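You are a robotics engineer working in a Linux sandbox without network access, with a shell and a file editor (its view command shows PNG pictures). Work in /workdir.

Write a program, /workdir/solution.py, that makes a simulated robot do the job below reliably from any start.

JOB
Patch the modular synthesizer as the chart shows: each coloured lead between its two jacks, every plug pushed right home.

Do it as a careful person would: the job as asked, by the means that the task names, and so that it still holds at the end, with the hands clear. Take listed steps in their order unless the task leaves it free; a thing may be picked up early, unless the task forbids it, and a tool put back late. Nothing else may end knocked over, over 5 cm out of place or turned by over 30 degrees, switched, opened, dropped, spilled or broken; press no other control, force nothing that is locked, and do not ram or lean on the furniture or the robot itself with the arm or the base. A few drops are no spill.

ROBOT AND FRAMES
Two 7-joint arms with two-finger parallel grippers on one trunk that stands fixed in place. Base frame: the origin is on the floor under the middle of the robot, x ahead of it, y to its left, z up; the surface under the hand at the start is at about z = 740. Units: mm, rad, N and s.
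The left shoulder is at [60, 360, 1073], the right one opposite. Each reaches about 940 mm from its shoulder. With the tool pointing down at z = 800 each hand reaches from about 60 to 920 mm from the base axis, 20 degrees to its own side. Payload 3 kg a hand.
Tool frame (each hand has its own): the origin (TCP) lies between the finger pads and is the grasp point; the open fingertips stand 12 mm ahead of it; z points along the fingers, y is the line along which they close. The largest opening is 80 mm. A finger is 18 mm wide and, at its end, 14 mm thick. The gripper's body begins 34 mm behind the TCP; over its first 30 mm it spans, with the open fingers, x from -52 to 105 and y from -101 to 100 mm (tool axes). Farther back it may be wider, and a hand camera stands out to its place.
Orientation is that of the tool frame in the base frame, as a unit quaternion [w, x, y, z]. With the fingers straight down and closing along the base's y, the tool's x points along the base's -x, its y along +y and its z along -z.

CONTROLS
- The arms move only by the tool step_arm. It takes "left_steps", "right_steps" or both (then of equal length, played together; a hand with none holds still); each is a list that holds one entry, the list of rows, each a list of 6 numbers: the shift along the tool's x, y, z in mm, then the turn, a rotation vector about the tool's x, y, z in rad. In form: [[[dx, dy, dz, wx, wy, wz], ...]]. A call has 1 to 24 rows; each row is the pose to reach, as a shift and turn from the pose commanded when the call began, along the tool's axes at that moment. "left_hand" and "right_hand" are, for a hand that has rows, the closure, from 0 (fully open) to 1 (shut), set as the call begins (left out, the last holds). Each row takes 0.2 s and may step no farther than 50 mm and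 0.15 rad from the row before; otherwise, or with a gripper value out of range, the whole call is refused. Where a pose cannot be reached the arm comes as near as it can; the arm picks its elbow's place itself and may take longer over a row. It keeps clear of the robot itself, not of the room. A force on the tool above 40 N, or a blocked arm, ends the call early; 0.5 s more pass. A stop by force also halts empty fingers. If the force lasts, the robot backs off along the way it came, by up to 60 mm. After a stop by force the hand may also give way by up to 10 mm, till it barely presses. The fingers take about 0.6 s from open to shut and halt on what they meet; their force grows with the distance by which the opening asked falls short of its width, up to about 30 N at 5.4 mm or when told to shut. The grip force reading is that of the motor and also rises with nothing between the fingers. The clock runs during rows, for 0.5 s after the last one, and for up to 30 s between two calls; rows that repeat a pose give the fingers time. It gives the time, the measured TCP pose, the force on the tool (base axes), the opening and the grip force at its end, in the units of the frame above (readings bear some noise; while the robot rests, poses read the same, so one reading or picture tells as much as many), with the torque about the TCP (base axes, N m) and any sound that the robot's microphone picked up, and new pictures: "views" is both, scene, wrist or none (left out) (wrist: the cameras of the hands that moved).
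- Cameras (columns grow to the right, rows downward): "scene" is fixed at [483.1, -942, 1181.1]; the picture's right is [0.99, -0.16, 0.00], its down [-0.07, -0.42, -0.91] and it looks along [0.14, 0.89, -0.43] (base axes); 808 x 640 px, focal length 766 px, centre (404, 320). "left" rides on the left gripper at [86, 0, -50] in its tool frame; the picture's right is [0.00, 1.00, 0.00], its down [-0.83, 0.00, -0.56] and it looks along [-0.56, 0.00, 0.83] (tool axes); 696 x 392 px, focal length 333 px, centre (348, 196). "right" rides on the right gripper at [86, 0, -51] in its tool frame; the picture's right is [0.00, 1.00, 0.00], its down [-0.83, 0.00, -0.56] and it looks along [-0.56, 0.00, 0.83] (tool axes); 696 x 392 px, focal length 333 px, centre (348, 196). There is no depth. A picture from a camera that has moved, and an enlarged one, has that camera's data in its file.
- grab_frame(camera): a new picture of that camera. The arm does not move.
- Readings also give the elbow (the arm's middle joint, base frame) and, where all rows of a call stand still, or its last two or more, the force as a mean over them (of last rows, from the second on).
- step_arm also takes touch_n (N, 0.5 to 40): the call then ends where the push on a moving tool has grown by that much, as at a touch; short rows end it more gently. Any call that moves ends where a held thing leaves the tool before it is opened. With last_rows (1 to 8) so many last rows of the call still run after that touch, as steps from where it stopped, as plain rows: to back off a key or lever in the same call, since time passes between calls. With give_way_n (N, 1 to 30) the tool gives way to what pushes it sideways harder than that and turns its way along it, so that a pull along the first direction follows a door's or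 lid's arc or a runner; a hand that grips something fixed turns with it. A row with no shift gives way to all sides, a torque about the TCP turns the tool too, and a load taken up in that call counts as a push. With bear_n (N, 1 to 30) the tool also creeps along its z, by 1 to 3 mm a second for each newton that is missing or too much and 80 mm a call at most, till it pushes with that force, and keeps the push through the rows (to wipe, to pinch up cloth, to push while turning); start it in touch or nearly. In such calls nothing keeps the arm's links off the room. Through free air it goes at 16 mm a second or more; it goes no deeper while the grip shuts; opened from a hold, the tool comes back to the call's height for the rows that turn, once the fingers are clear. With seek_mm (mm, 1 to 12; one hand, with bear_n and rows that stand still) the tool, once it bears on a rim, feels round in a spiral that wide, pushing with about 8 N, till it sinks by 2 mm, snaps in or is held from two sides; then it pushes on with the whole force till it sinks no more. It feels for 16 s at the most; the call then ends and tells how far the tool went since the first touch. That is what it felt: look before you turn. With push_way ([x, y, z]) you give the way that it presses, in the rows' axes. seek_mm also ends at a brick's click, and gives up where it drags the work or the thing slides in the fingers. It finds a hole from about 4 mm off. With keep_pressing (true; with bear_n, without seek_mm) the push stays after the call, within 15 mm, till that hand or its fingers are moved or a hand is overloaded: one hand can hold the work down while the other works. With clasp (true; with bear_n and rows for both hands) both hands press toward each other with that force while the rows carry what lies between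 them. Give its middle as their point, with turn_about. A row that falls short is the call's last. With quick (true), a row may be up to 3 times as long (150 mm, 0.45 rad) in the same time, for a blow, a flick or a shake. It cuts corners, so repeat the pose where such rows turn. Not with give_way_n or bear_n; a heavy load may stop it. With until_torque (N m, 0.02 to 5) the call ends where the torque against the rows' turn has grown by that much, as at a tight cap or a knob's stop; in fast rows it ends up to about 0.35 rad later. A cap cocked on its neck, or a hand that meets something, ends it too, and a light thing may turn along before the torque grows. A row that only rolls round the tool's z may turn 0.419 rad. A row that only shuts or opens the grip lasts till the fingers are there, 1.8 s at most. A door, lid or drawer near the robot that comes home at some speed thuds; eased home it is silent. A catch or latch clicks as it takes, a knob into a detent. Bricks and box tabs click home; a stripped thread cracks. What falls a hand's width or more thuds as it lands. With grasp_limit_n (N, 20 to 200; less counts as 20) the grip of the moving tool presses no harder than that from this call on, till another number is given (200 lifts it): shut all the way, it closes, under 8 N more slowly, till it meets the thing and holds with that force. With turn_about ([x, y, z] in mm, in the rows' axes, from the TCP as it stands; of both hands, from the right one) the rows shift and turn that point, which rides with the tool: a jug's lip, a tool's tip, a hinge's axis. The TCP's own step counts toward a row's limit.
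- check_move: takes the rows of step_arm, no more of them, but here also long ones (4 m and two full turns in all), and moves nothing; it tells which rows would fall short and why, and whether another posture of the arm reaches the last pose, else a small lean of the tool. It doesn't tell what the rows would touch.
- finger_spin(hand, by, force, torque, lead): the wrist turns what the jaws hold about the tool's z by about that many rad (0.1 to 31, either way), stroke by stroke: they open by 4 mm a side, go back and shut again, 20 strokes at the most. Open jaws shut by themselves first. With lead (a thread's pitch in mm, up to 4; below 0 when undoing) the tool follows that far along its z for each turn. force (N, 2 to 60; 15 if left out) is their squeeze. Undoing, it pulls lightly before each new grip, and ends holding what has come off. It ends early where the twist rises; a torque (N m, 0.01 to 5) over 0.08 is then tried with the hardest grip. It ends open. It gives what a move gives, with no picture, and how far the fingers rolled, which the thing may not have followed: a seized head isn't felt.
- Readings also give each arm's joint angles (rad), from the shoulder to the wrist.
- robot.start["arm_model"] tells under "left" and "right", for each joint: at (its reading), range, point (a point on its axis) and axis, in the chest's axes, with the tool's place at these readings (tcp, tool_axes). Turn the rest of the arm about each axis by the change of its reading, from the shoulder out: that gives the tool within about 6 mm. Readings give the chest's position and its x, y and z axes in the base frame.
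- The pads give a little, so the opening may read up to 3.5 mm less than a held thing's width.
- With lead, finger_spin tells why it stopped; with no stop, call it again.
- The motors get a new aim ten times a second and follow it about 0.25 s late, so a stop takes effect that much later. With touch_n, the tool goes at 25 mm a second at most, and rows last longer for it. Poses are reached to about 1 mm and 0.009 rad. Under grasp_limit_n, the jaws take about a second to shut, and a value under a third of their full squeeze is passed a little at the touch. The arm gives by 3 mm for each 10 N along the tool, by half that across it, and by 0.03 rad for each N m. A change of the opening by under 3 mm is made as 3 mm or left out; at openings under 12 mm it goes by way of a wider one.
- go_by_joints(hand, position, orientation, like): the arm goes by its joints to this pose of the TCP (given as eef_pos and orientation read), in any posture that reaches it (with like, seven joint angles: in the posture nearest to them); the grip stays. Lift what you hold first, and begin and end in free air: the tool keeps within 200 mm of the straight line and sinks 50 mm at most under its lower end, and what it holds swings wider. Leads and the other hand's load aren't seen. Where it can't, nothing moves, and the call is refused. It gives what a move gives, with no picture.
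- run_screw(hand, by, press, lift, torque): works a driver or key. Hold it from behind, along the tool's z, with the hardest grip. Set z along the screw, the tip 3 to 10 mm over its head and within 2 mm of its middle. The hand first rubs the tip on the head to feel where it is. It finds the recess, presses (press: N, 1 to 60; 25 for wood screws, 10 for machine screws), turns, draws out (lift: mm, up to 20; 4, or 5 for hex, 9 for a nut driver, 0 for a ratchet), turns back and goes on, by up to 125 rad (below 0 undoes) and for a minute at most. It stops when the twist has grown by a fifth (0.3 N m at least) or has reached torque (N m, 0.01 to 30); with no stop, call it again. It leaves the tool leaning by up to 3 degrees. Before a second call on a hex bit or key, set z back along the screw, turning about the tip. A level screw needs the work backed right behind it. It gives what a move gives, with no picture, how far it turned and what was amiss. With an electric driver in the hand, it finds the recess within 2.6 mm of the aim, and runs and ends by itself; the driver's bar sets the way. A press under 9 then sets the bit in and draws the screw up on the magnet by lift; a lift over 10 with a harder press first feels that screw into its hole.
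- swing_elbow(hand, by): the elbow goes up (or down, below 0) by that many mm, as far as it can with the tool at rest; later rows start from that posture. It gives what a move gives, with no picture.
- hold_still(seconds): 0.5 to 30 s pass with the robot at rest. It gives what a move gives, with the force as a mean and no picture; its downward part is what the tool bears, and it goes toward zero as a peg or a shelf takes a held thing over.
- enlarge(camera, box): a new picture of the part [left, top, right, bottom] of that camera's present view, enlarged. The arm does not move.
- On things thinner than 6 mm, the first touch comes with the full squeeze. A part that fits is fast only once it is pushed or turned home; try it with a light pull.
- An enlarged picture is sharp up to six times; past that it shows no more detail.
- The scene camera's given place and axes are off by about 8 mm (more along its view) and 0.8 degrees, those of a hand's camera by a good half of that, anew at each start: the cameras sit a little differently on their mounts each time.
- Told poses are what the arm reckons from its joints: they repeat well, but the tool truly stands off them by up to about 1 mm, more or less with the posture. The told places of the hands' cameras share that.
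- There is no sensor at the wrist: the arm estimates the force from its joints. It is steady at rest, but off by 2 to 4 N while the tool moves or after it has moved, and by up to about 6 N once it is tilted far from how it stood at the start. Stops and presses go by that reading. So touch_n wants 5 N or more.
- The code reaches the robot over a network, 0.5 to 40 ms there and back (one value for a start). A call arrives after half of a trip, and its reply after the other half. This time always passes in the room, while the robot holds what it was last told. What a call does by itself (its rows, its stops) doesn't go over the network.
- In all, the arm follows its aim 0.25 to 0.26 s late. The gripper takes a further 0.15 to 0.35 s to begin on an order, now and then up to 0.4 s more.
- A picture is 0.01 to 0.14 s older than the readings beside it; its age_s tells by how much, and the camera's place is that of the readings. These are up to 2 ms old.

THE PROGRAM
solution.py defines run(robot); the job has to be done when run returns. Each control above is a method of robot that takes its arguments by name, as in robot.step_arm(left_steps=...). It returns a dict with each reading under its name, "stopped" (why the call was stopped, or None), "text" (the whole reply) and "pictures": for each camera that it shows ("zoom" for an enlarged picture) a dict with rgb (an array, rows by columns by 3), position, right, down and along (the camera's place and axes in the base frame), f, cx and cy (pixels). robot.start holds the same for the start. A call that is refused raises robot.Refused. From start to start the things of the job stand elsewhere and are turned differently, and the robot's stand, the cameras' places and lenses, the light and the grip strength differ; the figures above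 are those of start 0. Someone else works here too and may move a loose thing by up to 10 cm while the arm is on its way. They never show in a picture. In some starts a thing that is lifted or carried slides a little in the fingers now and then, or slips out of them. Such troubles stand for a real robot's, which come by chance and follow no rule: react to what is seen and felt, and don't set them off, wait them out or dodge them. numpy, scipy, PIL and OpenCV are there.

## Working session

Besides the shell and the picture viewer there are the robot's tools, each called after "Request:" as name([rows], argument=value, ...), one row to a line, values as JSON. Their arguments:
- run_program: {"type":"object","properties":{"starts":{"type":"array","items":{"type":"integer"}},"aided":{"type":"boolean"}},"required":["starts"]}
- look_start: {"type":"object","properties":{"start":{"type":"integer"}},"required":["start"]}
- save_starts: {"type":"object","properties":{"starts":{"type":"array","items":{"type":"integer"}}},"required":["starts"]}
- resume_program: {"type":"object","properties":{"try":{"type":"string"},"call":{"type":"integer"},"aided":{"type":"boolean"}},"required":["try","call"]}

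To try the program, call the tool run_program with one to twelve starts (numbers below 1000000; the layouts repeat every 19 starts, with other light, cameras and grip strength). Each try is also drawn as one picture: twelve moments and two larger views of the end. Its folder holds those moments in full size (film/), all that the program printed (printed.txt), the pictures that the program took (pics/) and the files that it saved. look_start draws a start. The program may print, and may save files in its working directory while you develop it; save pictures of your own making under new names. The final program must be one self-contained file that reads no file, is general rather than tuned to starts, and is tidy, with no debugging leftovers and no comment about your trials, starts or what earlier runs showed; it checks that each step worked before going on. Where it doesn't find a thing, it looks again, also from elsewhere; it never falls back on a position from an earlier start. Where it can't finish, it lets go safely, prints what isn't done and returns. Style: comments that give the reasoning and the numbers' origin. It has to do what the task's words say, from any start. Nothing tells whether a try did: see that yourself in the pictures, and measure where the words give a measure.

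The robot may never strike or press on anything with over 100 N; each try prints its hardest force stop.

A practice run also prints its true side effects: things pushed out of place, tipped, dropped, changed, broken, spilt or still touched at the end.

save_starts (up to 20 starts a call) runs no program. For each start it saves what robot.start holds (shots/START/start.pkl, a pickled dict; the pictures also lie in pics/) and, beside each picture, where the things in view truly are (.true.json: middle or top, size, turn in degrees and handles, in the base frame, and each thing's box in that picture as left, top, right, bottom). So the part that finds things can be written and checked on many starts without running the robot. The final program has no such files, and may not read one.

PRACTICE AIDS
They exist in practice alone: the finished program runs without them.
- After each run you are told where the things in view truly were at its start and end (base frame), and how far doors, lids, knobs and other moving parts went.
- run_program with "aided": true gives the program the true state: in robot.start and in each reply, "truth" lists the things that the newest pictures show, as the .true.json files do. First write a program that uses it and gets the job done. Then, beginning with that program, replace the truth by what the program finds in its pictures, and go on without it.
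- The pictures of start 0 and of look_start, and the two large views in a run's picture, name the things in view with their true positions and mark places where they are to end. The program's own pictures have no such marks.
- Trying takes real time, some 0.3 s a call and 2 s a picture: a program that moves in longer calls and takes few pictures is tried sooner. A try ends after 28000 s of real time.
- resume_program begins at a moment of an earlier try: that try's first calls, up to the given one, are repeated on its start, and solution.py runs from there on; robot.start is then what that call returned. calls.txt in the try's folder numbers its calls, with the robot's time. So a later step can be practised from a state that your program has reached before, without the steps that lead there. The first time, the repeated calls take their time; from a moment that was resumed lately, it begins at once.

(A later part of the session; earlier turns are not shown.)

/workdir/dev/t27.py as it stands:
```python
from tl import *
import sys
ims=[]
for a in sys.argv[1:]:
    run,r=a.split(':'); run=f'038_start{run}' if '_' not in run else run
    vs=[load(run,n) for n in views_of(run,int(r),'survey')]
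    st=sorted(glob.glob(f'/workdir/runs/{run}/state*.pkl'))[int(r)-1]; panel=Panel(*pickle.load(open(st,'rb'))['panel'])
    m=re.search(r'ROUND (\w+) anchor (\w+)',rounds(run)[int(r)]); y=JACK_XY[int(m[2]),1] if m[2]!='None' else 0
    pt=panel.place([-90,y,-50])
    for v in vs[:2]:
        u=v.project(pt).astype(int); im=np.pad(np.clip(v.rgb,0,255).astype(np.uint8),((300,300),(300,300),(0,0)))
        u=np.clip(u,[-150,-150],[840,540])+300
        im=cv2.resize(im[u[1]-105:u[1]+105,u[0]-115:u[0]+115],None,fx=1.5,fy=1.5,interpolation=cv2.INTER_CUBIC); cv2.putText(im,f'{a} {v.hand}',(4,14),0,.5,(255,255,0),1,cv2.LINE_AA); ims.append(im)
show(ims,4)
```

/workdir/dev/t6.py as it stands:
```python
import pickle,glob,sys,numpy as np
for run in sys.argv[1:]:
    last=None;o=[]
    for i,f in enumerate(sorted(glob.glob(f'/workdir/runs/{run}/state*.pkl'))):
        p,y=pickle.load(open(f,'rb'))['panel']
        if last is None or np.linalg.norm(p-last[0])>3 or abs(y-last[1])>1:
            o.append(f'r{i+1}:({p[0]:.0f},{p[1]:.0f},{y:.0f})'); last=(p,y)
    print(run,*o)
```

Request:
run_program(starts=[20,22,23,24,44,27,34,35,68,51,76,69])

```text
start 20: the program ran to its end; ended at 2564 s after 1598 calls; force stops 1, the hardest at 40 N; side effects: none; picture: runs/044_start20/film.png
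truly, at the start (base frame, mm): blue patch lead middle [611.0, 434.0, 743.0]; blue plug middle [524.0, 484.0, 746.0], turned 71.0 degrees; blue plug middle [511.0, 448.0, 746.0], turned 71.0 degrees; yellow patch lead middle [519.0, 409.0, 745.0]; yellow plug middle [420.0, 386.0, 746.0], turned 120.0 degrees; yellow plug middle [439.0, 353.0, 746.0], turned 120.0 degrees; purple patch lead middle [773.0, 281.0, 743.0]; purple plug middle [693.0, 332.0, 746.0], turned 58.0 degrees; purple plug middle [673.0, 300.0, 746.0], turned 58.0 degrees; green patch lead middle [525.0, -234.0, 743.0]; green plug middle [451.0, -167.0, 746.0], turned 59.0 degrees; green plug middle [432.0, -199.0, 746.0], turned 59.0 degrees; orange patch lead middle [759.0, -291.0, 743.0]; orange plug middle [662.0, -267.0, 746.0], turned 87.0 degrees; orange plug middle [660.0, -305.0, 746.0], turned 87.0 degrees; red patch lead middle [727.0, -409.0, 743.0]
truly, at the end (base frame, mm): blue patch lead middle [570.0, -126.0, 805.0]; blue plug middle [610.0, -148.0, 803.0], turned -48.0 degrees; blue plug middle [602.0, -81.0, 803.0], turned 111.0 degrees; yellow patch lead middle [606.0, 204.0, 818.0]; yellow plug middle [603.0, 228.0, 803.0], turned -59.0 degrees; yellow plug middle [610.0, 160.0, 803.0], turned -96.0 degrees; purple patch lead middle [571.0, -11.0, 807.0]; purple plug middle [590.0, 20.0, 803.0], turned -63.0 degrees; purple plug middle [598.0, -47.0, 803.0], turned -118.0 degrees; green patch lead middle [597.0, 119.0, 815.0]; green plug middle [570.0, 189.0, 803.0], turned -44.0 degrees; green plug middle [582.0, 88.0, 803.0], turned -96.0 degrees; orange patch lead middle [595.0, -24.0, 822.0]; orange plug middle [642.0, -110.0, 803.0], turned 114.0 degrees; orange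 plug middle [622.0, 59.0, 803.0], turned -100.0 degrees; red patch lead middle [599.0, 33.0, 826.0]
Trying anew, as the yellow plug does not sit right in the right hand.
All leads are patched.
seated 12

start 22: the program ran to its end; ended at 1482 s after 834 calls; force stops 0; side effects: none; picture: runs/044_start22/film.png
truly, at the start (base frame, mm): blue patch lead middle [676.0, 404.0, 743.0]; blue plug middle [576.0, 418.0, 746.0], turned 92.0 degrees; blue plug middle [578.0, 380.0, 746.0], turned 92.0 degrees; yellow patch lead middle [540.0, 261.0, 743.0]; yellow plug middle [459.0, 270.0, 746.0], turned 66.0 degrees; yellow plug middle [443.0, 235.0, 746.0], turned 66.0 degrees; purple patch lead middle [628.0, 229.0, 743.0]; purple plug middle [536.0, 241.0, 746.0], turned 81.0 degrees; purple plug middle [530.0, 203.0, 746.0], turned 81.0 degrees; green patch lead middle [579.0, -247.0, 743.0]; green plug middle [477.0, -238.0, 746.0], turned 109.0 degrees; green plug middle [489.0, -274.0, 746.0], turned 109.0 degrees; orange patch lead middle [732.0, -347.0, 743.0]; orange plug middle [634.0, -325.0, 746.0], turned 89.0 degrees; orange plug middle [633.0, -363.0, 746.0], turned 89.0 degrees; red patch lead middle [606.0, -427.0, 743.0]
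truly, at the end (base frame, mm): blue patch lead middle [559.0, -159.0, 858.0]; blue plug middle [613.0, -130.0, 803.0], turned -80.0 degrees; blue plug middle [615.0, -198.0, 803.0], turned -104.0 degrees; yellow patch lead middle [590.0, 143.0, 825.0]; yellow plug middle [638.0, 177.0, 804.0], turned -177.0 degrees; yellow plug middle [641.0, 109.0, 803.0], turned -94.0 degrees; purple patch lead middle [632.0, -85.0, 867.0]; purple plug middle [609.0, -28.0, 803.0], turned -46.0 degrees; purple plug middle [612.0, -96.0, 803.0], turned -90.0 degrees; green patch lead middle [640.0, 84.0, 836.0]; green plug middle [604.0, 142.0, 803.0], turned -83.0 degrees; green plug middle [607.0, 40.0, 803.0], turned -129.0 degrees; orange patch lead middle [609.0, -71.0, 847.0]; orange plug middle [650.0, -163.0, 803.0], turned 136.0 degrees; orange plug middle [644.0, 7.0, 803.0], turned -115.0 degrees; red patch lead middle [610.0, -22.0, 827.0]
truly, parts that move: sequencer tempo knob turns from 0 (shut) to 270 (open) degrees: 135 at the start, 135 to 135 on the way, 135 at the end; oscillator tune knob turns from 0 (shut) to 270 (open) degrees: 135 at the start, 135 to 135 on the way, 135 at the end; amplifier gain knob turns from 0 (shut) to 270 (open) degrees: 135 at the start, 135 to 135 on the way, 135 at the end; filter peak knob turns from 0 (shut) to 270 (open) degrees: 135 at the start, 135 to 135 on the way, 135 at the end; envelope decay knob turns from 0 (shut) to 270 (open) degrees: 135 at the start, 135 to 135 on the way, 135 at the end
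All leads are patched.
seated 12

start 23: the program ran to its end; ended at 1279 s after 707 calls; force stops 0; side effects: none; picture: runs/044_start23/film.png
truly, at the start (base frame, mm): blue patch lead middle [720.0, 396.0, 744.0]; blue plug middle [642.0, 454.0, 746.0], turned 68.0 degrees; blue plug middle [617.0, 416.0, 746.0], turned 70.0 degrees; yellow patch lead middle [789.0, 380.0, 743.0]; yellow plug middle [691.0, 359.0, 746.0], turned 108.0 degrees; yellow plug middle [705.0, 326.0, 746.0], turned 113.0 degrees; purple patch lead middle [557.0, 128.0, 743.0]; purple plug middle [485.0, 198.0, 746.0], turned 57.0 degrees; purple plug middle [464.0, 166.0, 746.0], turned 57.0 degrees; green patch lead middle [730.0, -260.0, 744.0]; green plug middle [633.0, -265.0, 746.0], turned 106.0 degrees; green plug middle [635.0, -296.0, 746.0], turned 102.0 degrees; orange patch lead middle [635.0, -257.0, 743.0]; orange plug middle [543.0, -236.0, 746.0], turned 94.0 degrees; orange plug middle [532.0, -271.0, 746.0], turned 90.0 degrees; red patch lead middle [580.0, -332.0, 743.0]
truly, at the end (base frame, mm): blue patch lead middle [633.0, -154.0, 857.0]; blue plug middle [679.0, -118.0, 803.0], turned -70.0 degrees; blue plug middle [676.0, -186.0, 803.0], turned -101.0 degrees; yellow patch lead middle [688.0, 151.0, 816.0]; yellow plug middle [724.0, 118.0, 803.0], turned 66.0 degrees; yellow plug middle [727.0, 186.0, 803.0], turned 14.0 degrees; purple patch lead middle [661.0, -45.0, 803.0]; purple plug middle [683.0, -17.0, 803.0], turned -51.0 degrees; purple plug middle [680.0, -84.0, 803.0], turned -109.0 degrees; green patch lead middle [715.0, 93.0, 822.0]; green plug middle [690.0, 153.0, 803.0], turned -67.0 degrees; green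 plug middle [686.0, 52.0, 803.0], turned -89.0 degrees; orange patch lead middle [682.0, -68.0, 821.0]; orange plug middle [720.0, 16.0, 803.0], turned -79.0 degrees; orange plug middle [713.0, -154.0, 803.0], turned -71.0 degrees; red patch lead middle [678.0, -5.0, 818.0]
truly, parts that move: sequencer tempo knob turns from 0 (shut) to 270 (open) degrees: 135 at the start, 135 to 135 on the way, 135 at the end; amplifier gain knob turns from 0 (shut) to 270 (open) degrees: 135 at the start, 135 to 135 on the way, 135 at the end; filter peak knob turns from 0 (shut) to 270 (open) degrees: 135 at the start, 135 to 135 on the way, 135 at the end; modulator rate knob turns from 0 (shut) to 270 (open) degrees: 135 at the start, 135 to 135 on the way, 135 at the end; envelope decay knob turns from 0 (shut) to 270 (open) degrees: 135 at the start, 135 to 135 on the way, 135 at the end; oscillator tune knob turns from 0 (shut) to 270 (open) degrees: 135 at the start, 135 to 135 on the way, 135 at the end
All leads are patched.
seated 12

start 24: the program ran to its end; ended at 1301 s after 721 calls; force stops 0; side effects: none; picture: runs/044_start24/film.png
truly, at the start (base frame, mm): blue patch lead middle [864.0, 348.0, 743.0]; blue plug middle [788.0, 413.0, 746.0], turned 60.0 degrees; blue plug middle [769.0, 380.0, 746.0], turned 60.0 degrees; yellow patch lead middle [609.0, 293.0, 743.0]; yellow plug middle [513.0, 263.0, 746.0], turned 119.0 degrees; yellow plug middle [532.0, 229.0, 746.0], turned 119.0 degrees; purple patch lead middle [847.0, 244.0, 743.0]; purple plug middle [755.0, 282.0, 746.0], turned 78.0 degrees; purple plug middle [747.0, 245.0, 746.0], turned 78.0 degrees; green patch lead middle [647.0, -316.0, 743.0]; green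 plug middle [552.0, -284.0, 746.0], turned 83.0 degrees; green plug middle [547.0, -322.0, 746.0], turned 83.0 degrees; orange patch lead middle [844.0, -417.0, 743.0]; orange plug middle [752.0, -376.0, 746.0], turned 76.0 degrees; orange plug middle [743.0, -413.0, 746.0], turned 76.0 degrees; red patch lead middle [704.0, -425.0, 743.0]
truly, at the end (base frame, mm): blue patch lead middle [637.0, -206.0, 805.0]; blue plug middle [659.0, -175.0, 803.0], turned -62.0 degrees; blue plug middle [661.0, -243.0, 803.0], turned -106.0 degrees; yellow patch lead middle [721.0, 97.0, 825.0]; yellow plug middle [688.0, 131.0, 804.0], turned -63.0 degrees; yellow plug middle [690.0, 64.0, 803.0], turned -111.0 degrees; purple patch lead middle [620.0, -113.0, 797.0]; purple plug middle [659.0, -141.0, 803.0], turned -58.0 degrees; purple plug middle [657.0, -73.0, 803.0], turned 40.0 degrees; green patch lead middle [651.0, 24.0, 816.0]; green plug middle [653.0, 97.0, 803.0], turned -52.0 degrees; green plug middle [656.0, -5.0, 803.0], turned -126.0 degrees; orange patch lead middle [652.0, -120.0, 829.0]; orange plug middle [696.0, -208.0, 803.0], turned -179.0 degrees; orange plug middle [692.0, -38.0, 803.0], turned -116.0 degrees; red patch lead middle [636.0, -59.0, 820.0]
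truly, parts that move: sequencer tempo knob turns from 0 (shut) to 270 (open) degrees: 135 at the start, 135 to 135 on the way, 135 at the end; oscillator tune knob turns from 0 (shut) to 270 (open) degrees: 135 at the start, 135 to 135 on the way, 135 at the end; envelope decay knob turns from 0 (shut) to 270 (open) degrees: 135 at the start, 135 to 135 on the way, 135 at the end; modulator rate knob turns from 0 (shut) to 270 (open) degrees: 135 at the start, 135 to 135 on the way, 135 at the end
All leads are patched.
seated 12

start 44: the program ran to its end; ended at 1663 s after 910 calls; force stops 0; side effects: none; picture: runs/044_start44/film.png
truly, at the start (base frame, mm): blue patch lead middle [623.0, 324.0, 743.0]; blue plug middle [522.0, 322.0, 746.0], turned 102.0 degrees; blue plug middle [530.0, 285.0, 746.0], turned 102.0 degrees; yellow patch lead middle [598.0, 226.0, 743.0]; yellow plug middle [499.0, 238.0, 746.0], turned 94.0 degrees; yellow plug middle [502.0, 200.0, 746.0], turned 94.0 degrees; purple patch lead middle [749.0, 239.0, 743.0]; purple plug middle [665.0, 293.0, 746.0], turned 68.0 degrees; purple plug middle [651.0, 258.0, 746.0], turned 68.0 degrees; green patch lead middle [596.0, -227.0, 743.0]; green plug middle [496.0, -220.0, 746.0], turned 122.0 degrees; green plug middle [516.0, -252.0, 746.0], turned 122.0 degrees; orange patch lead middle [820.0, -338.0, 743.0]; orange plug middle [722.0, -317.0, 746.0], turned 89.0 degrees; orange plug middle [722.0, -355.0, 746.0], turned 89.0 degrees; red patch lead middle [660.0, -419.0, 743.0]
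truly, at the end (base frame, mm): blue patch lead middle [663.0, -136.0, 825.0]; blue plug middle [654.0, -120.0, 803.0], turned -91.0 degrees; blue plug middle [643.0, -187.0, 803.0], turned -108.0 degrees; yellow patch lead middle [701.0, 137.0, 823.0]; yellow plug middle [742.0, 175.0, 803.0], turned -85.0 degrees; yellow plug middle [730.0, 109.0, 803.0], turned -150.0 degrees; purple patch lead middle [645.0, -50.0, 801.0]; purple plug middle [672.0, -20.0, 803.0], turned -29.0 degrees; purple plug middle [660.0, -86.0, 803.0], turned -102.0 degrees; green patch lead middle [657.0, 106.0, 811.0]; green plug middle [700.0, 148.0, 803.0], turned -92.0 degrees; green plug middle [683.0, 47.0, 803.0], turned 4.0 degrees; orange patch lead middle [663.0, -74.0, 818.0]; orange plug middle [685.0, -160.0, 803.0], turned 179.0 degrees; orange plug middle [713.0, 8.0, 803.0], turned -102.0 degrees; red patch lead middle [666.0, -5.0, 821.0]
truly, parts that move: amplifier gain knob turns from 0 (shut) to 270 (open) degrees: 135 at the start, 135 to 135 on the way, 135 at the end; filter peak knob turns from 0 (shut) to 270 (open) degrees: 135 at the start, 135 to 135 on the way, 135 at the end; envelope decay knob turns from 0 (shut) to 270 (open) degrees: 135 at the start, 135 to 135 on the way, 135 at the end; modulator rate knob turns from 0 (shut) to 270 (open) degrees: 135 at the start, 135 to 135 on the way, 135 at the end; oscillator tune knob turns from 0 (shut) to 270 (open) degrees: 135 at the start, 135 to 135 on the way, 135 at the end; sequencer tempo knob turns from 0 (shut) to 270 (open) degrees: 135 at the start, 135 to 135 on the way, 135 at the end
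Trying anew, as the fingers closed to 15.0 mm, which is not the green lead.
Trying anew, as the fingers closed to 14.1 mm, which is not the green lead.
All leads are patched.
seated 12

start 27: the program ran to its end; ended at 1329 s after 744 calls; force stops 0; side effects: none; picture: runs/044_start27/film.png
truly, at the start (base frame, mm): blue patch lead middle [596.0, 284.0, 743.0]; blue plug middle [506.0, 328.0, 746.0], turned 74.0 degrees; blue plug middle [495.0, 292.0, 746.0], turned 74.0 degrees; yellow patch lead middle [808.0, 259.0, 743.0]; yellow plug middle [719.0, 305.0, 746.0], turned 73.0 degrees; yellow plug middle [708.0, 269.0, 746.0], turned 73.0 degrees; purple patch lead middle [665.0, 242.0, 744.0]; purple plug middle [562.0, 249.0, 746.0], turned 110.0 degrees; purple plug middle [575.0, 213.0, 746.0], turned 110.0 degrees; green patch lead middle [591.0, -365.0, 743.0]; green plug middle [517.0, -300.0, 746.0], turned 60.0 degrees; green plug middle [498.0, -333.0, 746.0], turned 60.0 degrees; orange patch lead middle [754.0, -354.0, 743.0]; orange plug middle [659.0, -384.0, 746.0], turned 118.0 degrees; orange plug middle [677.0, -418.0, 746.0], turned 118.0 degrees; red patch lead middle [807.0, -548.0, 743.0]
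truly, at the end (base frame, mm): blue patch lead middle [607.0, -183.0, 821.0]; blue plug middle [610.0, -177.0, 803.0], turned -69.0 degrees; blue plug middle [611.0, -245.0, 803.0], turned -117.0 degrees; yellow patch lead middle [595.0, 85.0, 822.0]; yellow plug middle [640.0, 61.0, 803.0], turned -59.0 degrees; yellow plug middle [639.0, 129.0, 803.0], turned 79.0 degrees; purple patch lead middle [553.0, -111.0, 851.0]; purple plug middle [609.0, -143.0, 803.0], turned -51.0 degrees; purple plug middle [607.0, -75.0, 803.0], turned 126.0 degrees; green patch lead middle [573.0, 52.0, 804.0]; green plug middle [606.0, -7.0, 803.0], turned 117.0 degrees; green plug middle [604.0, 95.0, 803.0], turned -107.0 degrees; orange patch lead middle [607.0, -121.0, 821.0]; orange plug middle [646.0, -210.0, 803.0], turned 158.0 degrees; orange plug middle [643.0, -41.0, 803.0], turned -114.0 degrees; red patch lead middle [622.0, -65.0, 826.0]
All leads are patched.
seated 12

start 34: the program ran to its end; ended at 1864 s after 1010 calls; force stops 0; side effects: none; picture: runs/044_start34/film.png
truly, at the start (base frame, mm): blue patch lead middle [835.0, 424.0, 743.0]; blue plug middle [743.0, 464.0, 746.0], turned 77.0 degrees; blue plug middle [735.0, 427.0, 746.0], turned 77.0 degrees; yellow patch lead middle [586.0, 289.0, 743.0]; yellow plug middle [510.0, 354.0, 746.0], turned 60.0 degrees; yellow plug middle [491.0, 322.0, 746.0], turned 60.0 degrees; purple patch lead middle [586.0, 196.0, 743.0]; purple plug middle [504.0, 255.0, 746.0], turned 65.0 degrees; purple plug middle [488.0, 220.0, 746.0], turned 65.0 degrees; green patch lead middle [575.0, -122.0, 743.0]; green plug middle [484.0, -79.0, 746.0], turned 75.0 degrees; green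 plug middle [475.0, -115.0, 746.0], turned 75.0 degrees; orange patch lead middle [645.0, -234.0, 743.0]; orange plug middle [555.0, -277.0, 746.0], turned 126.0 degrees; orange plug middle [577.0, -307.0, 746.0], turned 126.0 degrees; red patch lead middle [569.0, -328.0, 745.0]
truly, at the end (base frame, mm): blue patch lead middle [693.0, -95.0, 821.0]; blue plug middle [664.0, -73.0, 803.0], turned -67.0 degrees; blue plug middle [664.0, -142.0, 803.0], turned -121.0 degrees; yellow patch lead middle [663.0, 228.0, 839.0]; yellow plug middle [701.0, 233.0, 803.0], turned 151.0 degrees; yellow plug middle [701.0, 165.0, 803.0], turned 139.0 degrees; purple patch lead middle [641.0, -9.0, 804.0]; purple plug middle [665.0, 29.0, 803.0], turned -35.0 degrees; purple plug middle [664.0, -39.0, 803.0], turned -93.0 degrees; green patch lead middle [665.0, 123.0, 817.0]; green plug middle [665.0, 198.0, 803.0], turned -58.0 degrees; green plug middle [665.0, 97.0, 803.0], turned -107.0 degrees; orange patch lead middle [664.0, -17.0, 821.0]; orange plug middle [701.0, 62.0, 803.0], turned -114.0 degrees; orange plug middle [700.0, -108.0, 803.0], turned -98.0 degrees; red patch lead middle [687.0, 58.0, 850.0]
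truly, parts that move: oscillator tune knob turns from 0 (shut) to 270 (open) degrees: 135 at the start, 135 to 135 on the way, 135 at the end; amplifier gain knob turns from 0 (shut) to 270 (open) degrees: 135 at the start, 135 to 135 on the way, 135 at the end; filter peak knob turns from 0 (shut) to 270 (open) degrees: 135 at the start, 135 to 135 on the way, 135 at the end; modulator rate knob turns from 0 (shut) to 270 (open) degrees: 135 at the start, 135 to 135 on the way, 135 at the end; envelope decay knob turns from 0 (shut) to 270 (open) degrees: 135 at the start, 135 to 135 on the way, 135 at the end; sequencer tempo knob turns from 0 (shut) to 270 (open) degrees: 135 at the start, 135 to 135 on the way, 135 at the end
Trying anew, as the yellow lead is caught under the case.
Trying anew, as the left hand fell short of its goal.
Trying anew, as the left hand fell short of its goal.
Trying anew, as the left hand fell short of its goal.
All leads are patched.
seated 12

start 35: the program ran to its end; ended at 1571 s after 878 calls; force stops 2, the hardest at 46 N; side effects: none; picture: runs/044_start35/film.png
truly, at the start (base frame, mm): blue patch lead middle [599.0, 409.0, 743.0]; blue plug middle [498.0, 401.0, 746.0], turned 106.0 degrees; blue plug middle [508.0, 364.0, 746.0], turned 106.0 degrees; yellow patch lead middle [609.0, 273.0, 743.0]; yellow plug middle [512.0, 298.0, 746.0], turned 86.0 degrees; yellow plug middle [510.0, 261.0, 746.0], turned 86.0 degrees; purple patch lead middle [545.0, 114.0, 743.0]; purple plug middle [449.0, 141.0, 746.0], turned 85.0 degrees; purple plug middle [445.0, 103.0, 746.0], turned 85.0 degrees; green patch lead middle [521.0, -261.0, 743.0]; green plug middle [436.0, -207.0, 746.0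], turned 68.0 degrees; green plug middle [422.0, -243.0, 746.0], turned 68.0 degrees; orange patch lead middle [607.0, -416.0, 743.0]; orange plug middle [523.0, -365.0, 746.0], turned 64.0 degrees; orange plug middle [507.0, -399.0, 746.0], turned 64.0 degrees; red patch lead middle [753.0, -503.0, 743.0]
truly, at the end (base frame, mm): blue patch lead middle [587.0, -186.0, 820.0]; blue plug middle [597.0, -171.0, 803.0], turned -92.0 degrees; blue plug middle [585.0, -238.0, 803.0], turned -123.0 degrees; yellow patch lead middle [719.0, 99.0, 826.0]; yellow plug middle [687.0, 124.0, 803.0], turned -18.0 degrees; yellow plug middle [675.0, 57.0, 803.0], turned -115.0 degrees; purple patch lead middle [635.0, -92.0, 822.0]; purple plug middle [616.0, -70.0, 803.0], turned -86.0 degrees; purple plug middle [603.0, -137.0, 803.0], turned -109.0 degrees; green patch lead middle [603.0, 65.0, 819.0]; green plug middle [646.0, 97.0, 803.0], turned -162.0 degrees; green plug middle [628.0, -4.0, 803.0], turned -52.0 degrees; orange patch lead middle [606.0, -117.0, 822.0]; orange plug middle [627.0, -211.0, 803.0], turned -169.0 degrees; orange plug middle [657.0, -43.0, 803.0], turned -111.0 degrees; red patch lead middle [604.0, -48.0, 821.0]
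truly, parts that move: amplifier gain knob turns from 0 (shut) to 270 (open) degrees: 135 at the start, 135 to 135 on the way, 135 at the end; envelope decay knob turns from 0 (shut) to 270 (open) degrees: 135 at the start, 135 to 135 on the way, 135 at the end; filter peak knob turns from 0 (shut) to 270 (open) degrees: 135 at the start, 135 to 135 on the way, 135 at the end
Trying anew, as the green lead is caught under the case.
All leads are patched.
seated 12

start 68: the program ran to its end; ended at 1541 s after 854 calls; force stops 1, the hardest at 40 N; side effects: none; picture: runs/044_start68/film.png
truly, at the start (base frame, mm): blue patch lead middle [670.0, 378.0, 743.0]; blue plug middle [570.0, 379.0, 746.0], turned 100.0 degrees; blue plug middle [576.0, 341.0, 746.0], turned 100.0 degrees; yellow patch lead middle [622.0, 244.0, 746.0]; yellow plug middle [526.0, 258.0, 746.0], turned 88.0 degrees; yellow plug middle [525.0, 220.0, 746.0], turned 88.0 degrees; purple patch lead middle [713.0, 273.0, 743.0]; purple plug middle [620.0, 238.0, 746.0], turned 121.0 degrees; purple plug middle [639.0, 205.0, 746.0], turned 121.0 degrees; green patch lead middle [665.0, -264.0, 743.0]; green plug middle [565.0, -268.0, 746.0], turned 103.0 degrees; green plug middle [574.0, -305.0, 746.0], turned 103.0 degrees; orange patch lead middle [660.0, -329.0, 743.0]; orange plug middle [563.0, -350.0, 746.0], turned 113.0 degrees; orange plug middle [577.0, -385.0, 746.0], turned 113.0 degrees; red patch lead middle [579.0, -403.0, 743.0]
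truly, at the end (base frame, mm): blue patch lead middle [661.0, -223.0, 805.0]; blue plug middle [684.0, -194.0, 803.0], turned -67.0 degrees; blue plug middle [683.0, -262.0, 803.0], turned -110.0 degrees; yellow patch lead middle [757.0, 69.0, 824.0]; yellow plug middle [728.0, 111.0, 803.0], turned -66.0 degrees; yellow plug middle [726.0, 43.0, 803.0], turned -98.0 degrees; purple patch lead middle [713.0, 273.0, 743.0]; purple plug middle [620.0, 238.0, 746.0], turned 121.0 degrees; purple plug middle [640.0, 205.0, 746.0], turned 121.0 degrees; green patch lead middle [655.0, 39.0, 816.0]; green plug middle [691.0, 78.0, 803.0], turned -166.0 degrees; green plug middle [688.0, -24.0, 803.0], turned -63.0 degrees; orange patch lead middle [705.0, -128.0, 821.0]; orange plug middle [723.0, -59.0, 803.0], turned -116.0 degrees; orange plug middle [720.0, -229.0, 803.0], turned -110.0 degrees; red patch lead middle [619.0, 16.0, 769.0]
truly, parts that move: oscillator tune knob turns from 0 (shut) to 270 (open) degrees: 135 at the start, 135 to 135 on the way, 135 at the end; amplifier gain knob turns from 0 (shut) to 270 (open) degrees: 135 at the start, 135 to 135 on the way, 135 at the end; filter peak knob turns from 0 (shut) to 270 (open) degrees: 135 at the start, 135 to 135 on the way, 135 at the end; modulator rate knob turns from 0 (shut) to 270 (open) degrees: 135 at the start, 135 to 135 on the way, 135 at the end; envelope decay knob turns from 0 (shut) to 270 (open) degrees: 135 at the start, 135 to 135 on the way, 135 at the end
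Trying anew, as the green lead is caught under the case.
Trying anew, as the right hand did not get the red plug.
Trying anew, as the red lead is not where it was.
Trying anew, as the red lead is not where it was.
Trying anew, as the red lead is not where it was.
Trying anew, as the red lead is not where it was.
Trying anew, as the red lead is not where it was.
Trying anew, as the red lead is not where it was.
Trying anew, as the red lead is not where it was.
Trying anew, as the red lead is too close to the case.
Trying anew, as the red lead is not where it was.
Trying anew, as the red lead is not where it was.
seated 9

start 51: the program ran to its end; ended at 1341 s after 745 calls; force stops 0; side effects: none; picture: runs/044_start51/film.png
truly, at the start (base frame, mm): blue patch lead middle [647.0, 487.0, 743.0]; blue plug middle [546.0, 480.0, 746.0], turned 105.0 degrees; blue plug middle [556.0, 444.0, 746.0], turned 105.0 degrees; yellow patch lead middle [603.0, 399.0, 743.0]; yellow plug middle [503.0, 403.0, 746.0], turned 98.0 degrees; yellow plug middle [508.0, 366.0, 746.0], turned 98.0 degrees; purple patch lead middle [556.0, 274.0, 743.0]; purple plug middle [466.0, 231.0, 746.0], turned 126.0 degrees; purple plug middle [489.0, 201.0, 746.0], turned 126.0 degrees; green patch lead middle [579.0, -188.0, 743.0]; green plug middle [522.0, -129.0, 746.0], turned 113.0 degrees; green plug middle [537.0, -164.0, 746.0], turned 113.0 degrees; orange patch lead middle [602.0, -316.0, 743.0]; orange plug middle [521.0, -257.0, 746.0], turned 65.0 degrees; orange plug middle [505.0, -292.0, 746.0], turned 65.0 degrees; red patch lead middle [630.0, -397.0, 743.0]
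truly, at the end (base frame, mm): blue patch lead middle [581.0, -127.0, 804.0]; blue plug middle [610.0, -151.0, 803.0], turned -65.0 degrees; blue plug middle [612.0, -83.0, 803.0], turned 67.0 degrees; yellow patch lead middle [684.0, 192.0, 825.0]; yellow plug middle [652.0, 222.0, 804.0], turned -67.0 degrees; yellow plug middle [651.0, 154.0, 803.0], turned -116.0 degrees; purple patch lead middle [591.0, -9.0, 809.0]; purple plug middle [613.0, 19.0, 803.0], turned -43.0 degrees; purple plug middle [612.0, -49.0, 803.0], turned -110.0 degrees; green patch lead middle [566.0, 136.0, 819.0]; green plug middle [616.0, 189.0, 803.0], turned -67.0 degrees; green plug middle [614.0, 87.0, 803.0], turned 14.0 degrees; orange patch lead middle [661.0, -33.0, 823.0]; orange plug middle [649.0, 52.0, 803.0], turned -75.0 degrees; orange plug middle [647.0, -118.0, 803.0], turned -92.0 degrees; red patch lead middle [647.0, 41.0, 826.0]
truly, parts that move: modulator rate knob turns from 0 (shut) to 270 (open) degrees: 135 at the start, 135 to 135 on the way, 135 at the end; filter peak knob turns from 0 (shut) to 270 (open) degrees: 135 at the start, 135 to 135 on the way, 135 at the end; envelope decay knob turns from 0 (shut) to 270 (open) degrees: 135 at the start, 135 to 135 on the way, 135 at the end; amplifier gain knob turns from 0 (shut) to 270 (open) degrees: 135 at the start, 135 to 135 on the way, 135 at the end; oscillator tune knob turns from 0 (shut) to 270 (open) degrees: 135 at the start, 135 to 135 on the way, 135 at the end; sequencer tempo knob turns from 0 (shut) to 270 (open) degrees: 135 at the start, 135 to 135 on the way, 135 at the end
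All leads are patched.
seated 12

start 76: the program ran to its end; ended at 1772 s after 993 calls; force stops 1, the hardest at 40 N; side effects: none; picture: runs/044_start76/film.png
truly, at the start (base frame, mm): blue patch lead middle [555.0, 276.0, 743.0]; blue plug middle [475.0, 323.0, 746.0], turned 56.0 degrees; blue plug middle [453.0, 292.0, 746.0], turned 56.0 degrees; yellow patch lead middle [615.0, 226.0, 743.0]; yellow plug middle [517.0, 248.0, 746.0], turned 88.0 degrees; yellow plug middle [516.0, 210.0, 746.0], turned 88.0 degrees; purple patch lead middle [606.0, 121.0, 743.0]; purple plug middle [515.0, 163.0, 746.0], turned 76.0 degrees; purple plug middle [506.0, 126.0, 746.0], turned 76.0 degrees; green patch lead middle [605.0, -245.0, 743.0]; green plug middle [536.0, -174.0, 746.0], turned 81.0 degrees; green plug middle [530.0, -212.0, 746.0], turned 81.0 degrees; orange patch lead middle [600.0, -383.0, 743.0]; orange plug middle [510.0, -340.0, 746.0], turned 75.0 degrees; orange plug middle [500.0, -376.0, 746.0], turned 75.0 degrees; red patch lead middle [693.0, -442.0, 743.0]
truly, at the end (base frame, mm): blue patch lead middle [553.0, -167.0, 854.0]; blue plug middle [604.0, -129.0, 803.0], turned -73.0 degrees; blue plug middle [611.0, -197.0, 803.0], turned -93.0 degrees; yellow patch lead middle [587.0, 152.0, 822.0]; yellow plug middle [616.0, 112.0, 803.0], turned 128.0 degrees; yellow plug middle [610.0, 179.0, 803.0], turned 7.0 degrees; purple patch lead middle [575.0, -61.0, 801.0]; purple plug middle [594.0, -27.0, 803.0], turned -28.0 degrees; purple plug middle [601.0, -95.0, 803.0], turned -86.0 degrees; green patch lead middle [554.0, 96.0, 811.0]; green plug middle [587.0, 40.0, 803.0], turned 160.0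 degrees; green plug middle [577.0, 142.0, 803.0], turned -87.0 degrees; orange patch lead middle [608.0, -82.0, 825.0]; orange plug middle [627.0, 10.0, 803.0], turned -62.0 degrees; orange plug middle [643.0, -159.0, 803.0], turned -131.0 degrees; red patch lead middle [579.0, -13.0, 819.0]
truly, parts that move: amplifier gain knob turns from 0 (shut) to 270 (open) degrees: 135 at the start, 135 to 135 on the way, 135 at the end; envelope decay knob turns from 0 (shut) to 270 (open) degrees: 135 at the start, 135 to 135 on the way, 135 at the end; oscillator tune knob turns from 0 (shut) to 270 (open) degrees: 135 at the start, 135 to 135 on the way, 135 at the end; sequencer tempo knob turns from 0 (shut) to 270 (open) degrees: 135 at the start, 135 to 135 on the way, 135 at the end; filter peak knob turns from 0 (shut) to 270 (open) degrees: 135 at the start, 135 to 135 on the way, 135 at the end; modulator rate knob turns from 0 (shut) to 270 (open) degrees: 135 at the start, 135 to 135 on the way, 135 at the end
Trying anew, as the yellow lead is caught under the case.
Trying anew, as the yellow lead is caught under the case.
Trying anew, as the yellow lead is too close to the case.
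Trying anew, as the yellow lead is not where it was.
Trying anew, as the yellow lead is not where it was.
All leads are patched.
seated 12

start 69: the program ran to its end; ended at 1482 s after 826 calls; force stops 0; side effects: none; picture: runs/044_start69/film.png
truly, at the start (base frame, mm): blue patch lead middle [628.0, 310.0, 743.0]; blue plug middle [548.0, 259.0, 746.0], turned 121.0 degrees; blue plug middle [567.0, 226.0, 746.0], turned 121.0 degrees; yellow patch lead middle [756.0, 283.0, 743.0]; yellow plug middle [659.0, 307.0, 746.0], turned 87.0 degrees; yellow plug middle [657.0, 269.0, 746.0], turned 87.0 degrees; purple patch lead middle [638.0, 92.0, 743.0]; purple plug middle [558.0, 152.0, 746.0], turned 64.0 degrees; purple plug middle [541.0, 118.0, 746.0], turned 64.0 degrees; green patch lead middle [644.0, -214.0, 791.0]; green plug middle [579.0, -184.0, 746.0], turned 85.0 degrees; green plug middle [576.0, -222.0, 746.0], turned 85.0 degrees; orange patch lead middle [722.0, -325.0, 743.0]; orange plug middle [630.0, -363.0, 746.0], turned 123.0 degrees; orange plug middle [650.0, -394.0, 746.0], turned 123.0 degrees; red patch lead middle [653.0, -456.0, 743.0]
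truly, at the end (base frame, mm): blue patch lead middle [644.0, -214.0, 804.0]; blue plug middle [669.0, -183.0, 803.0], turned -70.0 degrees; blue plug middle [669.0, -250.0, 803.0], turned -118.0 degrees; yellow patch lead middle [737.0, 90.0, 824.0]; yellow plug middle [705.0, 124.0, 803.0], turned -67.0 degrees; yellow plug middle [705.0, 55.0, 803.0], turned -105.0 degrees; purple patch lead middle [672.0, -128.0, 838.0]; purple plug middle [669.0, -80.0, 803.0], turned -53.0 degrees; purple plug middle [669.0, -148.0, 803.0], turned -96.0 degrees; green patch lead middle [681.0, 18.0, 828.0]; green plug middle [669.0, 90.0, 803.0], turned -66.0 degrees; green plug middle [669.0, -12.0, 803.0], turned -174.0 degrees; orange patch lead middle [724.0, -130.0, 824.0]; orange plug middle [705.0, -47.0, 803.0], turned -83.0 degrees; orange plug middle [705.0, -217.0, 803.0], turned -141.0 degrees; red patch lead middle [661.0, -70.0, 819.0]
truly, parts that move: amplifier gain knob turns from 0 (shut) to 270 (open) degrees: 135 at the start, 135 to 135 on the way, 135 at the end; filter peak knob turns from 0 (shut) to 270 (open) degrees: 135 at the start, 135 to 135 on the way, 135 at the end; modulator rate knob turns from 0 (shut) to 270 (open) degrees: 135 at the start, 135 to 135 on the way, 135 at the end; envelope decay knob turns from 0 (shut) to 270 (open) degrees: 135 at the start, 135 to 135 on the way, 135 at the end; oscillator tune knob turns from 0 (shut) to 270 (open) degrees: 135 at the start, 135 to 135 on the way, 135 at the end; sequencer tempo knob turns from 0 (shut) to 270 (open) degrees: 135 at the start, 135 to 135 on the way, 135 at the end
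All leads are patched.
seated 12
```

```bash
cd /workdir; python3 dev/sum.py 044_start68 044_start20 044_start34 044_start76 044_start35 044_start44 2>&1 | cut -c1-190 | head -120; python3 dev/t6.py 044_start{20,22,23,24,44,27,34,35,68,51,76,69}
```

```text
#### 044_start68
r1 c24 green a- j1 R 554 -269 745 -167 0 plug PIN !! green lead is caught under case
r2 c60 green a- j- R 583 -263 744 -172 0 plug PIN
r10 c528 red a5 j10 L 490 12 745 -176 0 plug  !! right hand did not get red plug
r11 c567 red a5 j- L 557 78 742 140 0 cord  !! red lead is not where it was
r12 c581 red a5 j- R 578 -35 742 -178 0 cord  !! red lead is not where it was
r13 c595 red a5 j- L 548 -2 742 82 0 cord  !! red lead is not where it was
r14 c609 red a5 j- - 
r15 c622 red a5 j- R 576 25 742 -174 0 cord  !! red lead is not where it was
r16 c636 red a5 j- R 611 43 742 -168 -20 cord  !! red lead is not where it was
r17 c650 red a5 j- R 576 26 742 -178 0 cord  !! red lead is not where it was
r18 c664 red a5 j- R 604 45 742 -176 0 cord  !! red lead is not where it was
r19 c678 red a5 j- - 
r20 c691 red a5 j- R 591 8 746 -131 -40 plug  !! red lead is too close to case
r21 c713 red a5 j- R 578 41 742 180 0 cord  !! red lead is not where it was
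r22 c727 red a5 j- L 576 -6 742 168 0 cord  !! red lead is not where it was
END seated [1, 2, 3, 5, 6, 7, 12, 13, 15] real 3617 s
#### 044_start20
r7 c341 purple a- j- L 757 303 741 -9 0 cord 
r9 c421 purple a11 j8 L 402 -20 744 -166 0 plug  {refused} [in F 5.3] ok
r11 c527 yellow a3 j2 R 447 156 744 -128 0 plug  !! yellow plug does not sit right in right hand
r12 c560 yellow a3 j- L 458 107 744 136 20 plug 
r15 c690 orange a7 j13 R 467 -46 744 -115 -30 plug  [in F 3.9] ok (chk 7 m0.96 z-1.6 s1.0) (chk 2 m1.0 z2.3 s1.0) (chk 8 m0.55 z-1.1 s0.64) (chk 13 m1.0 z-1.8 s1.0) (chk 15 m0.96 z-2.3 s1.0)
END seated [1, 2, 3, 5, 6, 7, 8, 10, 11, 12, 13, 15] real 56
#### 044_start34
r7 c420 yellow a- j- L 497 327 746 144 0 plug PIN !! yellow lead is caught under case
r8 c456 yellow a- j- L 512 325 746 160 0 plug PIN !! left hand fell short of its goal
r9 c487 yellow a- j- L 548 352 746 149 0 plug PIN !! left hand fell short of its goal
r10 c518 yellow a- j- L 518 256 746 -179 0 plug PIN !! left hand fell short of its goal
r11 c549 yellow a- j- L 533 248 743 144 0 plug PIN {refused} {refused} {refused} {refused}
r17 c916 yellow a2 j- L 477 297 746 173 0 plug 
END seated [1, 2, 3, 5, 6, 7, 8, 10, 11, 12, 13, 15] real 44
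#### 044_start76
r2 c119 purple a11 j- L 504 -131 746 102 68 plug 
r3 c143 purple a11 j8 L 394 -71 746 -148 0 plug  {refused} [in F 6.21] ok
r5 c289 green a1 j6 L 360 160 746 -164 0 plug  {refused} [in F 5.67] ok
r8 c442 yellow a- j3 L 505 211 746 177 0 plug PIN !! yellow lead is caught under case
r9 c478 yellow a- j3 L 502 248 746 -179 0 plug PIN !! yellow lead is caught under case
r10 c519 yellow a- j- L 520 243 748 133 0 plug PIN
r14 c709 orange a7 j13 R 436 -30 746 154 0 plug  {refused} [in F 4.7] ok
r16 c843 yellow a3 j- L 483 104 747 -124 -40 plug  !! yellow lead is too close to case
r17 c865 yellow a3 j- R 504 162 746 -105 -68 plug  !! yellow lead is not where it was
r18 c879 yellow a3 j- R 505 162 746 -105 -68 plug  !! yellow lead is not where it was
r19 c893 yellow a3 j- L 478 143 747 -113 -55 plug 
r20 c915 yellow a3 j2 R 422 57 746 -119 0 plug  [in F 5.98] ok (chk 12 m0.56 z-0.8 s1.0)
END seated [1, 2, 3, 5, 6, 7, 8, 10, 11, 12, 13, 15] real 43
#### 044_start35
r3 c169 green a- j1 R 426 -203 745 158 0 plug PIN !! green lead is caught under case
r4 c204 green a- j- R 453 -219 746 151 0 plug PIN
r6 c291 blue a15 j12 R 390 -173 745 -180 0 plug  [in F 3.39] {pressed False} {home ['heard: snap']}
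r8 c447 green a1 j6 L 438 173 745 -173 0 plug  {refused} [in T -0.66] ok
r12 c698 orange a7 j13 L 396 8 745 174 0 plug  {refused} [in T -1.2] ok
r14 c802 yellow a3 j2 L 494 97 745 -160 0 plug  {refused} [in F 3.43] ok (chk 3 m1.0 z-1.7 s1.0)
END seated [1, 2, 3, 5, 6, 7, 8, 10, 11, 12, 13, 15] real 38
#### 044_start44
r2 c120 green a1 j6 L 490 226 745 164 0 plug  !! fingers closed to 15.0 mm, which is not green lead
r3 c150 green a1 j- L 503 218 745 159 0 plug  !! fingers closed to 14.1 mm, which is not green lead
r10 c572 orange a7 j13 L 452 25 745 -167 0 plug  {refused} [in F 3.8] ok
r13 c760 blue a- j- L 580 349 741 3 0 cord 
END seated [1, 2, 3, 5, 6, 7, 8, 10, 11, 12, 13, 15] real 41
044_start20 r1:(591,38,6) r14:(585,38,6)
044_start22 r1:(609,-11,2)
044_start23 r1:(683,1,-2)
044_start24 r1:(656,-56,1)
044_start44 r1:(674,-3,-10)
044_start27 r1:(607,-58,1)
044_start34 r1:(659,41,2) r13:(665,45,-0)
044_start35 r1:(615,-50,-12) r5:(611,-48,-13) r6:(618,-55,-10)
044_start68 r1:(682,-71,-3) r4:(686,-75,-2)
044_start51 r1:(613,35,-1)
044_start76 r1:(607,-2,1) r2:(601,-6,3) r10:(597,-8,5) r12:(591,-11,6)
044_start69 r1:(674,-63,0) r10:(670,-63,-0)
```

```bash
cd /workdir/runs; awk '/^== round 15 /,0' 044_start20/log.txt | grep -E "check [0-9]|NOTE|TROUBLE" | cut -c1-90 | awk '{c[$2]++; if (c[$2]<=4 || $2==2) print}' | head -70; awk '/^== round 15 /,0' 044_start20/log.txt | grep -c "NOTE home"
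```

```text
NOTE pressed True
    check 5 red 0.76 [ 0.2 -0.4 -0.2] 1.0
    check 7 orange 0.96 [ 0.8 -0.5 -1.6] 1.0
    check 2 yellow 1.0 [-0.2 -0.6  2.3] 1.0
    check 3 yellow 1.0 [ 0.  -0.   0.4] 1.0
    check 1 green 1.0 [ 0.  -0.6  1. ] 1.0
    check 6 green 0.95 [ 0.5 -0.6 -1. ] 1.0
    check 8 purple 0.55 [ 0.7 -0.4 -1.1] 0.64
    check 10 red 0.98 [-0.2 -0.3  0. ] 1.0
    check 13 orange 1.0 [ 0.  -0.1 -1.8] 1.0
    check 12 blue 0.65 [-0.  -0.3 -1. ] 1.0
    check 15 blue 0.96 [ 0.2 -0.5 -2.3] 1.0
    check 8 purple 0.93 [-0.8 -1.   0.2] 1.0
    check 11 purple 1.0 [-0.2 -0.6 -0.4] 1.0
NOTE home ['heard: snap']
    check 5 red 0.76 [ 0.2 -0.4 -0.2] 1.0
    check 7 orange 0.95 [ 0.7 -0.4 -1.5] 1.0
    check 2 yellow 1.0 [-0.2 -0.6  2.2] 1.0
    check 3 yellow 1.0 [ 0.  -0.1  0.4] 1.0
    check 1 green 1.0 [ 0.  -0.6  1. ] 1.0
    check 6 green 0.95 [ 0.5 -0.6 -0.9] 1.0
    check 8 purple 0.55 [ 0.7 -0.5 -1.1] 0.59
    check 10 red 0.98 [-0.2 -0.4  0.1] 1.0
    check 13 orange 1.0 [ 0.  -0.  -1.9] 1.0
    check 12 blue 0.67 [-0.  -0.4 -0.9] 1.0
    check 15 blue 0.96 [ 0.3 -0.6 -2.1] 1.0
    check 8 purple 0.95 [-0.9 -1.1  0.3] 1.0
    check 11 purple 1.0 [-0.3 -0.7 -0.4] 1.0
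NOTE home ['heard: snap']
    check 5 red 0.76 [ 0.3 -0.4 -0.3] 1.0
    check 7 orange 0.95 [ 0.8 -0.5 -1.5] 1.0
    check 2 yellow 1.0 [-0.1 -0.4  2.1] 1.0
    check 3 yellow 1.0 [ 0.  -0.1  0.5] 1.0
    check 1 green 1.0 [ 0.  -0.7  0.8] 1.0
    check 6 green 0.95 [ 0.6 -0.7 -0.9] 1.0
    check 10 red 0.98 [-0.2 -0.3  0.1] 1.0
    check 13 orange 1.0 [-0.   0.1 -2.1] 1.0
    check 12 blue 0.7 [-0.  -0.4 -1.1] 1.0
    check 15 blue 0.96 [ 0.2 -0.5 -2.2] 1.0
    check 11 purple 1.0 [-0.2 -0.7 -0.4] 1.0
NOTE home ['heard: snap']
    check 5 red 0.76 [ 0.2 -0.4 -0.2] 1.0
    check 7 orange 0.95 [ 0.7 -0.4 -1.4] 1.0
    check 2 yellow 1.0 [-0.2 -0.6  2.1] 1.0
    check 3 yellow 1.0 [ 0.  -0.1  0.4] 1.0
    check 1 green 1.0 [ 0.  -0.7  0.9] 1.0
    check 6 green 0.95 [ 0.5 -0.6 -0.8] 1.0
    check 10 red 1.0 [-0.2 -0.4  0.7] 1.0
    check 13 orange 1.0 [-0.   0.3 -1.3] 1.0
    check 12 blue 0.7 [-0.  -0.4 -0.6] 1.0
    check 15 blue 0.96 [ 0.2 -0.3 -1.9] 1.0
    check 11 purple 1.0 [-0.2 -0.7  0.1] 1.0
NOTE home ['heard: snap']
    check 2 yellow 1.0 [-0.2 -0.6  2.1] 1.0
NOTE pinched [8.8 2.2 0. ] [ 1.   0.2 -0. ]
    check 2 yellow 1.0 [-0.2 -0.6  2.5] 1.0
NOTE pinched [ 9.1  3.9 -0. ] [ 0.9  0.4 -0. ]
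    check 2 yellow 1.0 [-0.2 -0.5  2.2] 1.0
NOTE pinched [ 8.3  5.9 -0. ] [ 0.8  0.6 -0. ]
    check 2 yellow 1.0 [-0.1 -0.5  2.7] 1.0
NOTE pinched [ 8.2  5.7 -0. ] [ 0.8  0.6 -0. ]
    check 2 yellow 1.0 [-0.1 -0.5  2.4] 1.0
    check 2 yellow 1.0 [-0.1 -0.5  2.1] 1.0
    check 2 yellow 1.0 [-0.2 -0.6  2.2] 1.0
NOTE hooked
    check 2 yellow 1.0 [-0.2 -0.5  2.6] 1.0
    check 2 yellow 1.0 [-0.3 -1.1  4.4] 1.0
    check 2 yellow 1.0 [-0.2 -0.5  2.5] 1.0
    check 2 yellow 1.0 [-0.1 -0.5  2.3] 1.0
    check 2 yellow 1.0 [-0.2 -0.5  2.3] 1.0
24
```

```bash
cd /workdir/dev; python3 t27.py 044_start68:10 044_start68:11 044_start68:14 044_start68:15 044_start68:19 044_start68:20; awk '/^== round 10 /,/^== round 11 /' ../runs/044_start68/log.txt | grep -E "hand_over|offered|put_down|withdraw|unwind" | cut -c1-100
```

```text
    c533 t=990.0 unwind R p=[ 429.4 -469.7 1150.6] F=[ 0.8  2.1 -0.7] op=0.0 q=[-0.5 -0.5  0.2  2.3 
    c545 t=1007.3 hand_over L p=[504.4  12.3 883.9] F=[-0.3  0.3  0.5] op=10.0 q=[ 0.5  0.3  0.2  2.
    c546 t=1012.6 unwind L p=[573.9  58.7 936.1] F=[2.6 1.1 0. ] op=10.0 q=[ 0.1  0.3  0.3  2.2  1.3
    c547 t=1016.3 hand_over R p=[ 484.6  -50.8 1014.1] F=[-2.6 -0.9 -2.7] op=32.0 q=[-0.2 -0.1  0.7 
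    v099 right hand_over f=1357
    c549 t=1018.3 hand_over R p=[ 683.4  -32.8 1012.5] F=[-1.8  0.  -2.3] op=32.0 q=[-0.2  0.5  0.6 
    v100 right hand_over f=1347
    offered 0.93 [ 0.1 -0.6  7. ] [57.  -0.7 -0.3]
    c551 t=1020.8 hand_over R p=[576.9  18.9 993.4] F=[-1.8  0.7 -1.1] op=32.2 q=[-0.1  0.4  0.7  2.
    c552 t=1022.5 hand_over R p=[576.3  33.4 959.6] F=[-2.2 -0.9 -2. ] op=32.2 q=[-0.1  0.4  0.7  2.
    c553 t=1024.0 hand_over R p=[575.2  35.7 950.5] F=[-1.7 -2.3 -1. ] op=32.0 q=[-0.1  0.5  0.7  2.
    c554 t=1025.9 hand_over R p=[575.7  35.5 950.4] F=[-0.8 -2.  -0.2] op=11.4 q=[-0.1  0.5  0.7  2.
    c555 t=1027.2 hand_over R p=[574.8  36.  949.3] F=[-1.8 -1.2 -2.4] op=32.4 q=[-0.1  0.5  0.7  2.
    c556 t=1028.7 hand_over R p=[ 581.9  -27.4 1027.6] F=[-2.2  1.2 -2.3] op=32.4 q=[-0.2  0.2  0.7 
    c558 t=1029.7 withdraw R p=[ 581.7  -26.9 1027.6] F=[-2.1  1.2 -2.4] op=32.4 q=[-0.2  0.2  0.7  
    c559 t=1031.4 withdraw R p=[ 586.3  -65.8 1060.1] F=[-1.   1.6 -1.6] op=32.4 q=[-0.3  0.2  0.6  
    c560 t=1032.1 withdraw R p=[ 584.9  -65.2 1057.1] F=[-1.1  1.2 -1.2] op=32.4 q=[-0.3  0.2  0.6  
    c561 t=1035.0 unwind R p=[ 429.5 -470.4 1150.1] F=[-0.4  1.8 -0.3] op=32.4 q=[-0.6 -0.5  0.2  2.
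    c562 t=1040.3 unwind L p=[489.3  11.6 882.8] F=[ 1.   1.5 -0.6] op=10.0 q=[ 0.4  0.3  0.2  2.3 -
    c563 t=1041.8 put_down L p=[489.4  11.  805.2] F=[ 1.  -0.1  0.5] op=10.0 q=[ 0.5  0.5  0.2  2.2
    c564 t=1044.7 put_down L p=[489.1  11.1 757.5] F=[-0.1  0.3 -1.1] op=10.0 q=[ 0.6  0.6  0.1  2.2
    c565 t=1046.0 put_down L p=[489.   11.1 757.5] F=[-0.2  0.4 -1. ] op=30.0 q=[ 0.6  0.6  0.1  2.2
    c566 t=1048.2 put_down L p=[490.1  11.3 960.3] F=[ 1.1  1.1 -0.8] op=30.0 q=[ 0.4  0.1  0.3  2.2
    c567 t=1050.4 unwind L p=[ 429.8  374.4 1150.4] F=[0.1 1.4 0.2] op=30.0 q=[-0.3 -0.5  0.3  2.3  
```

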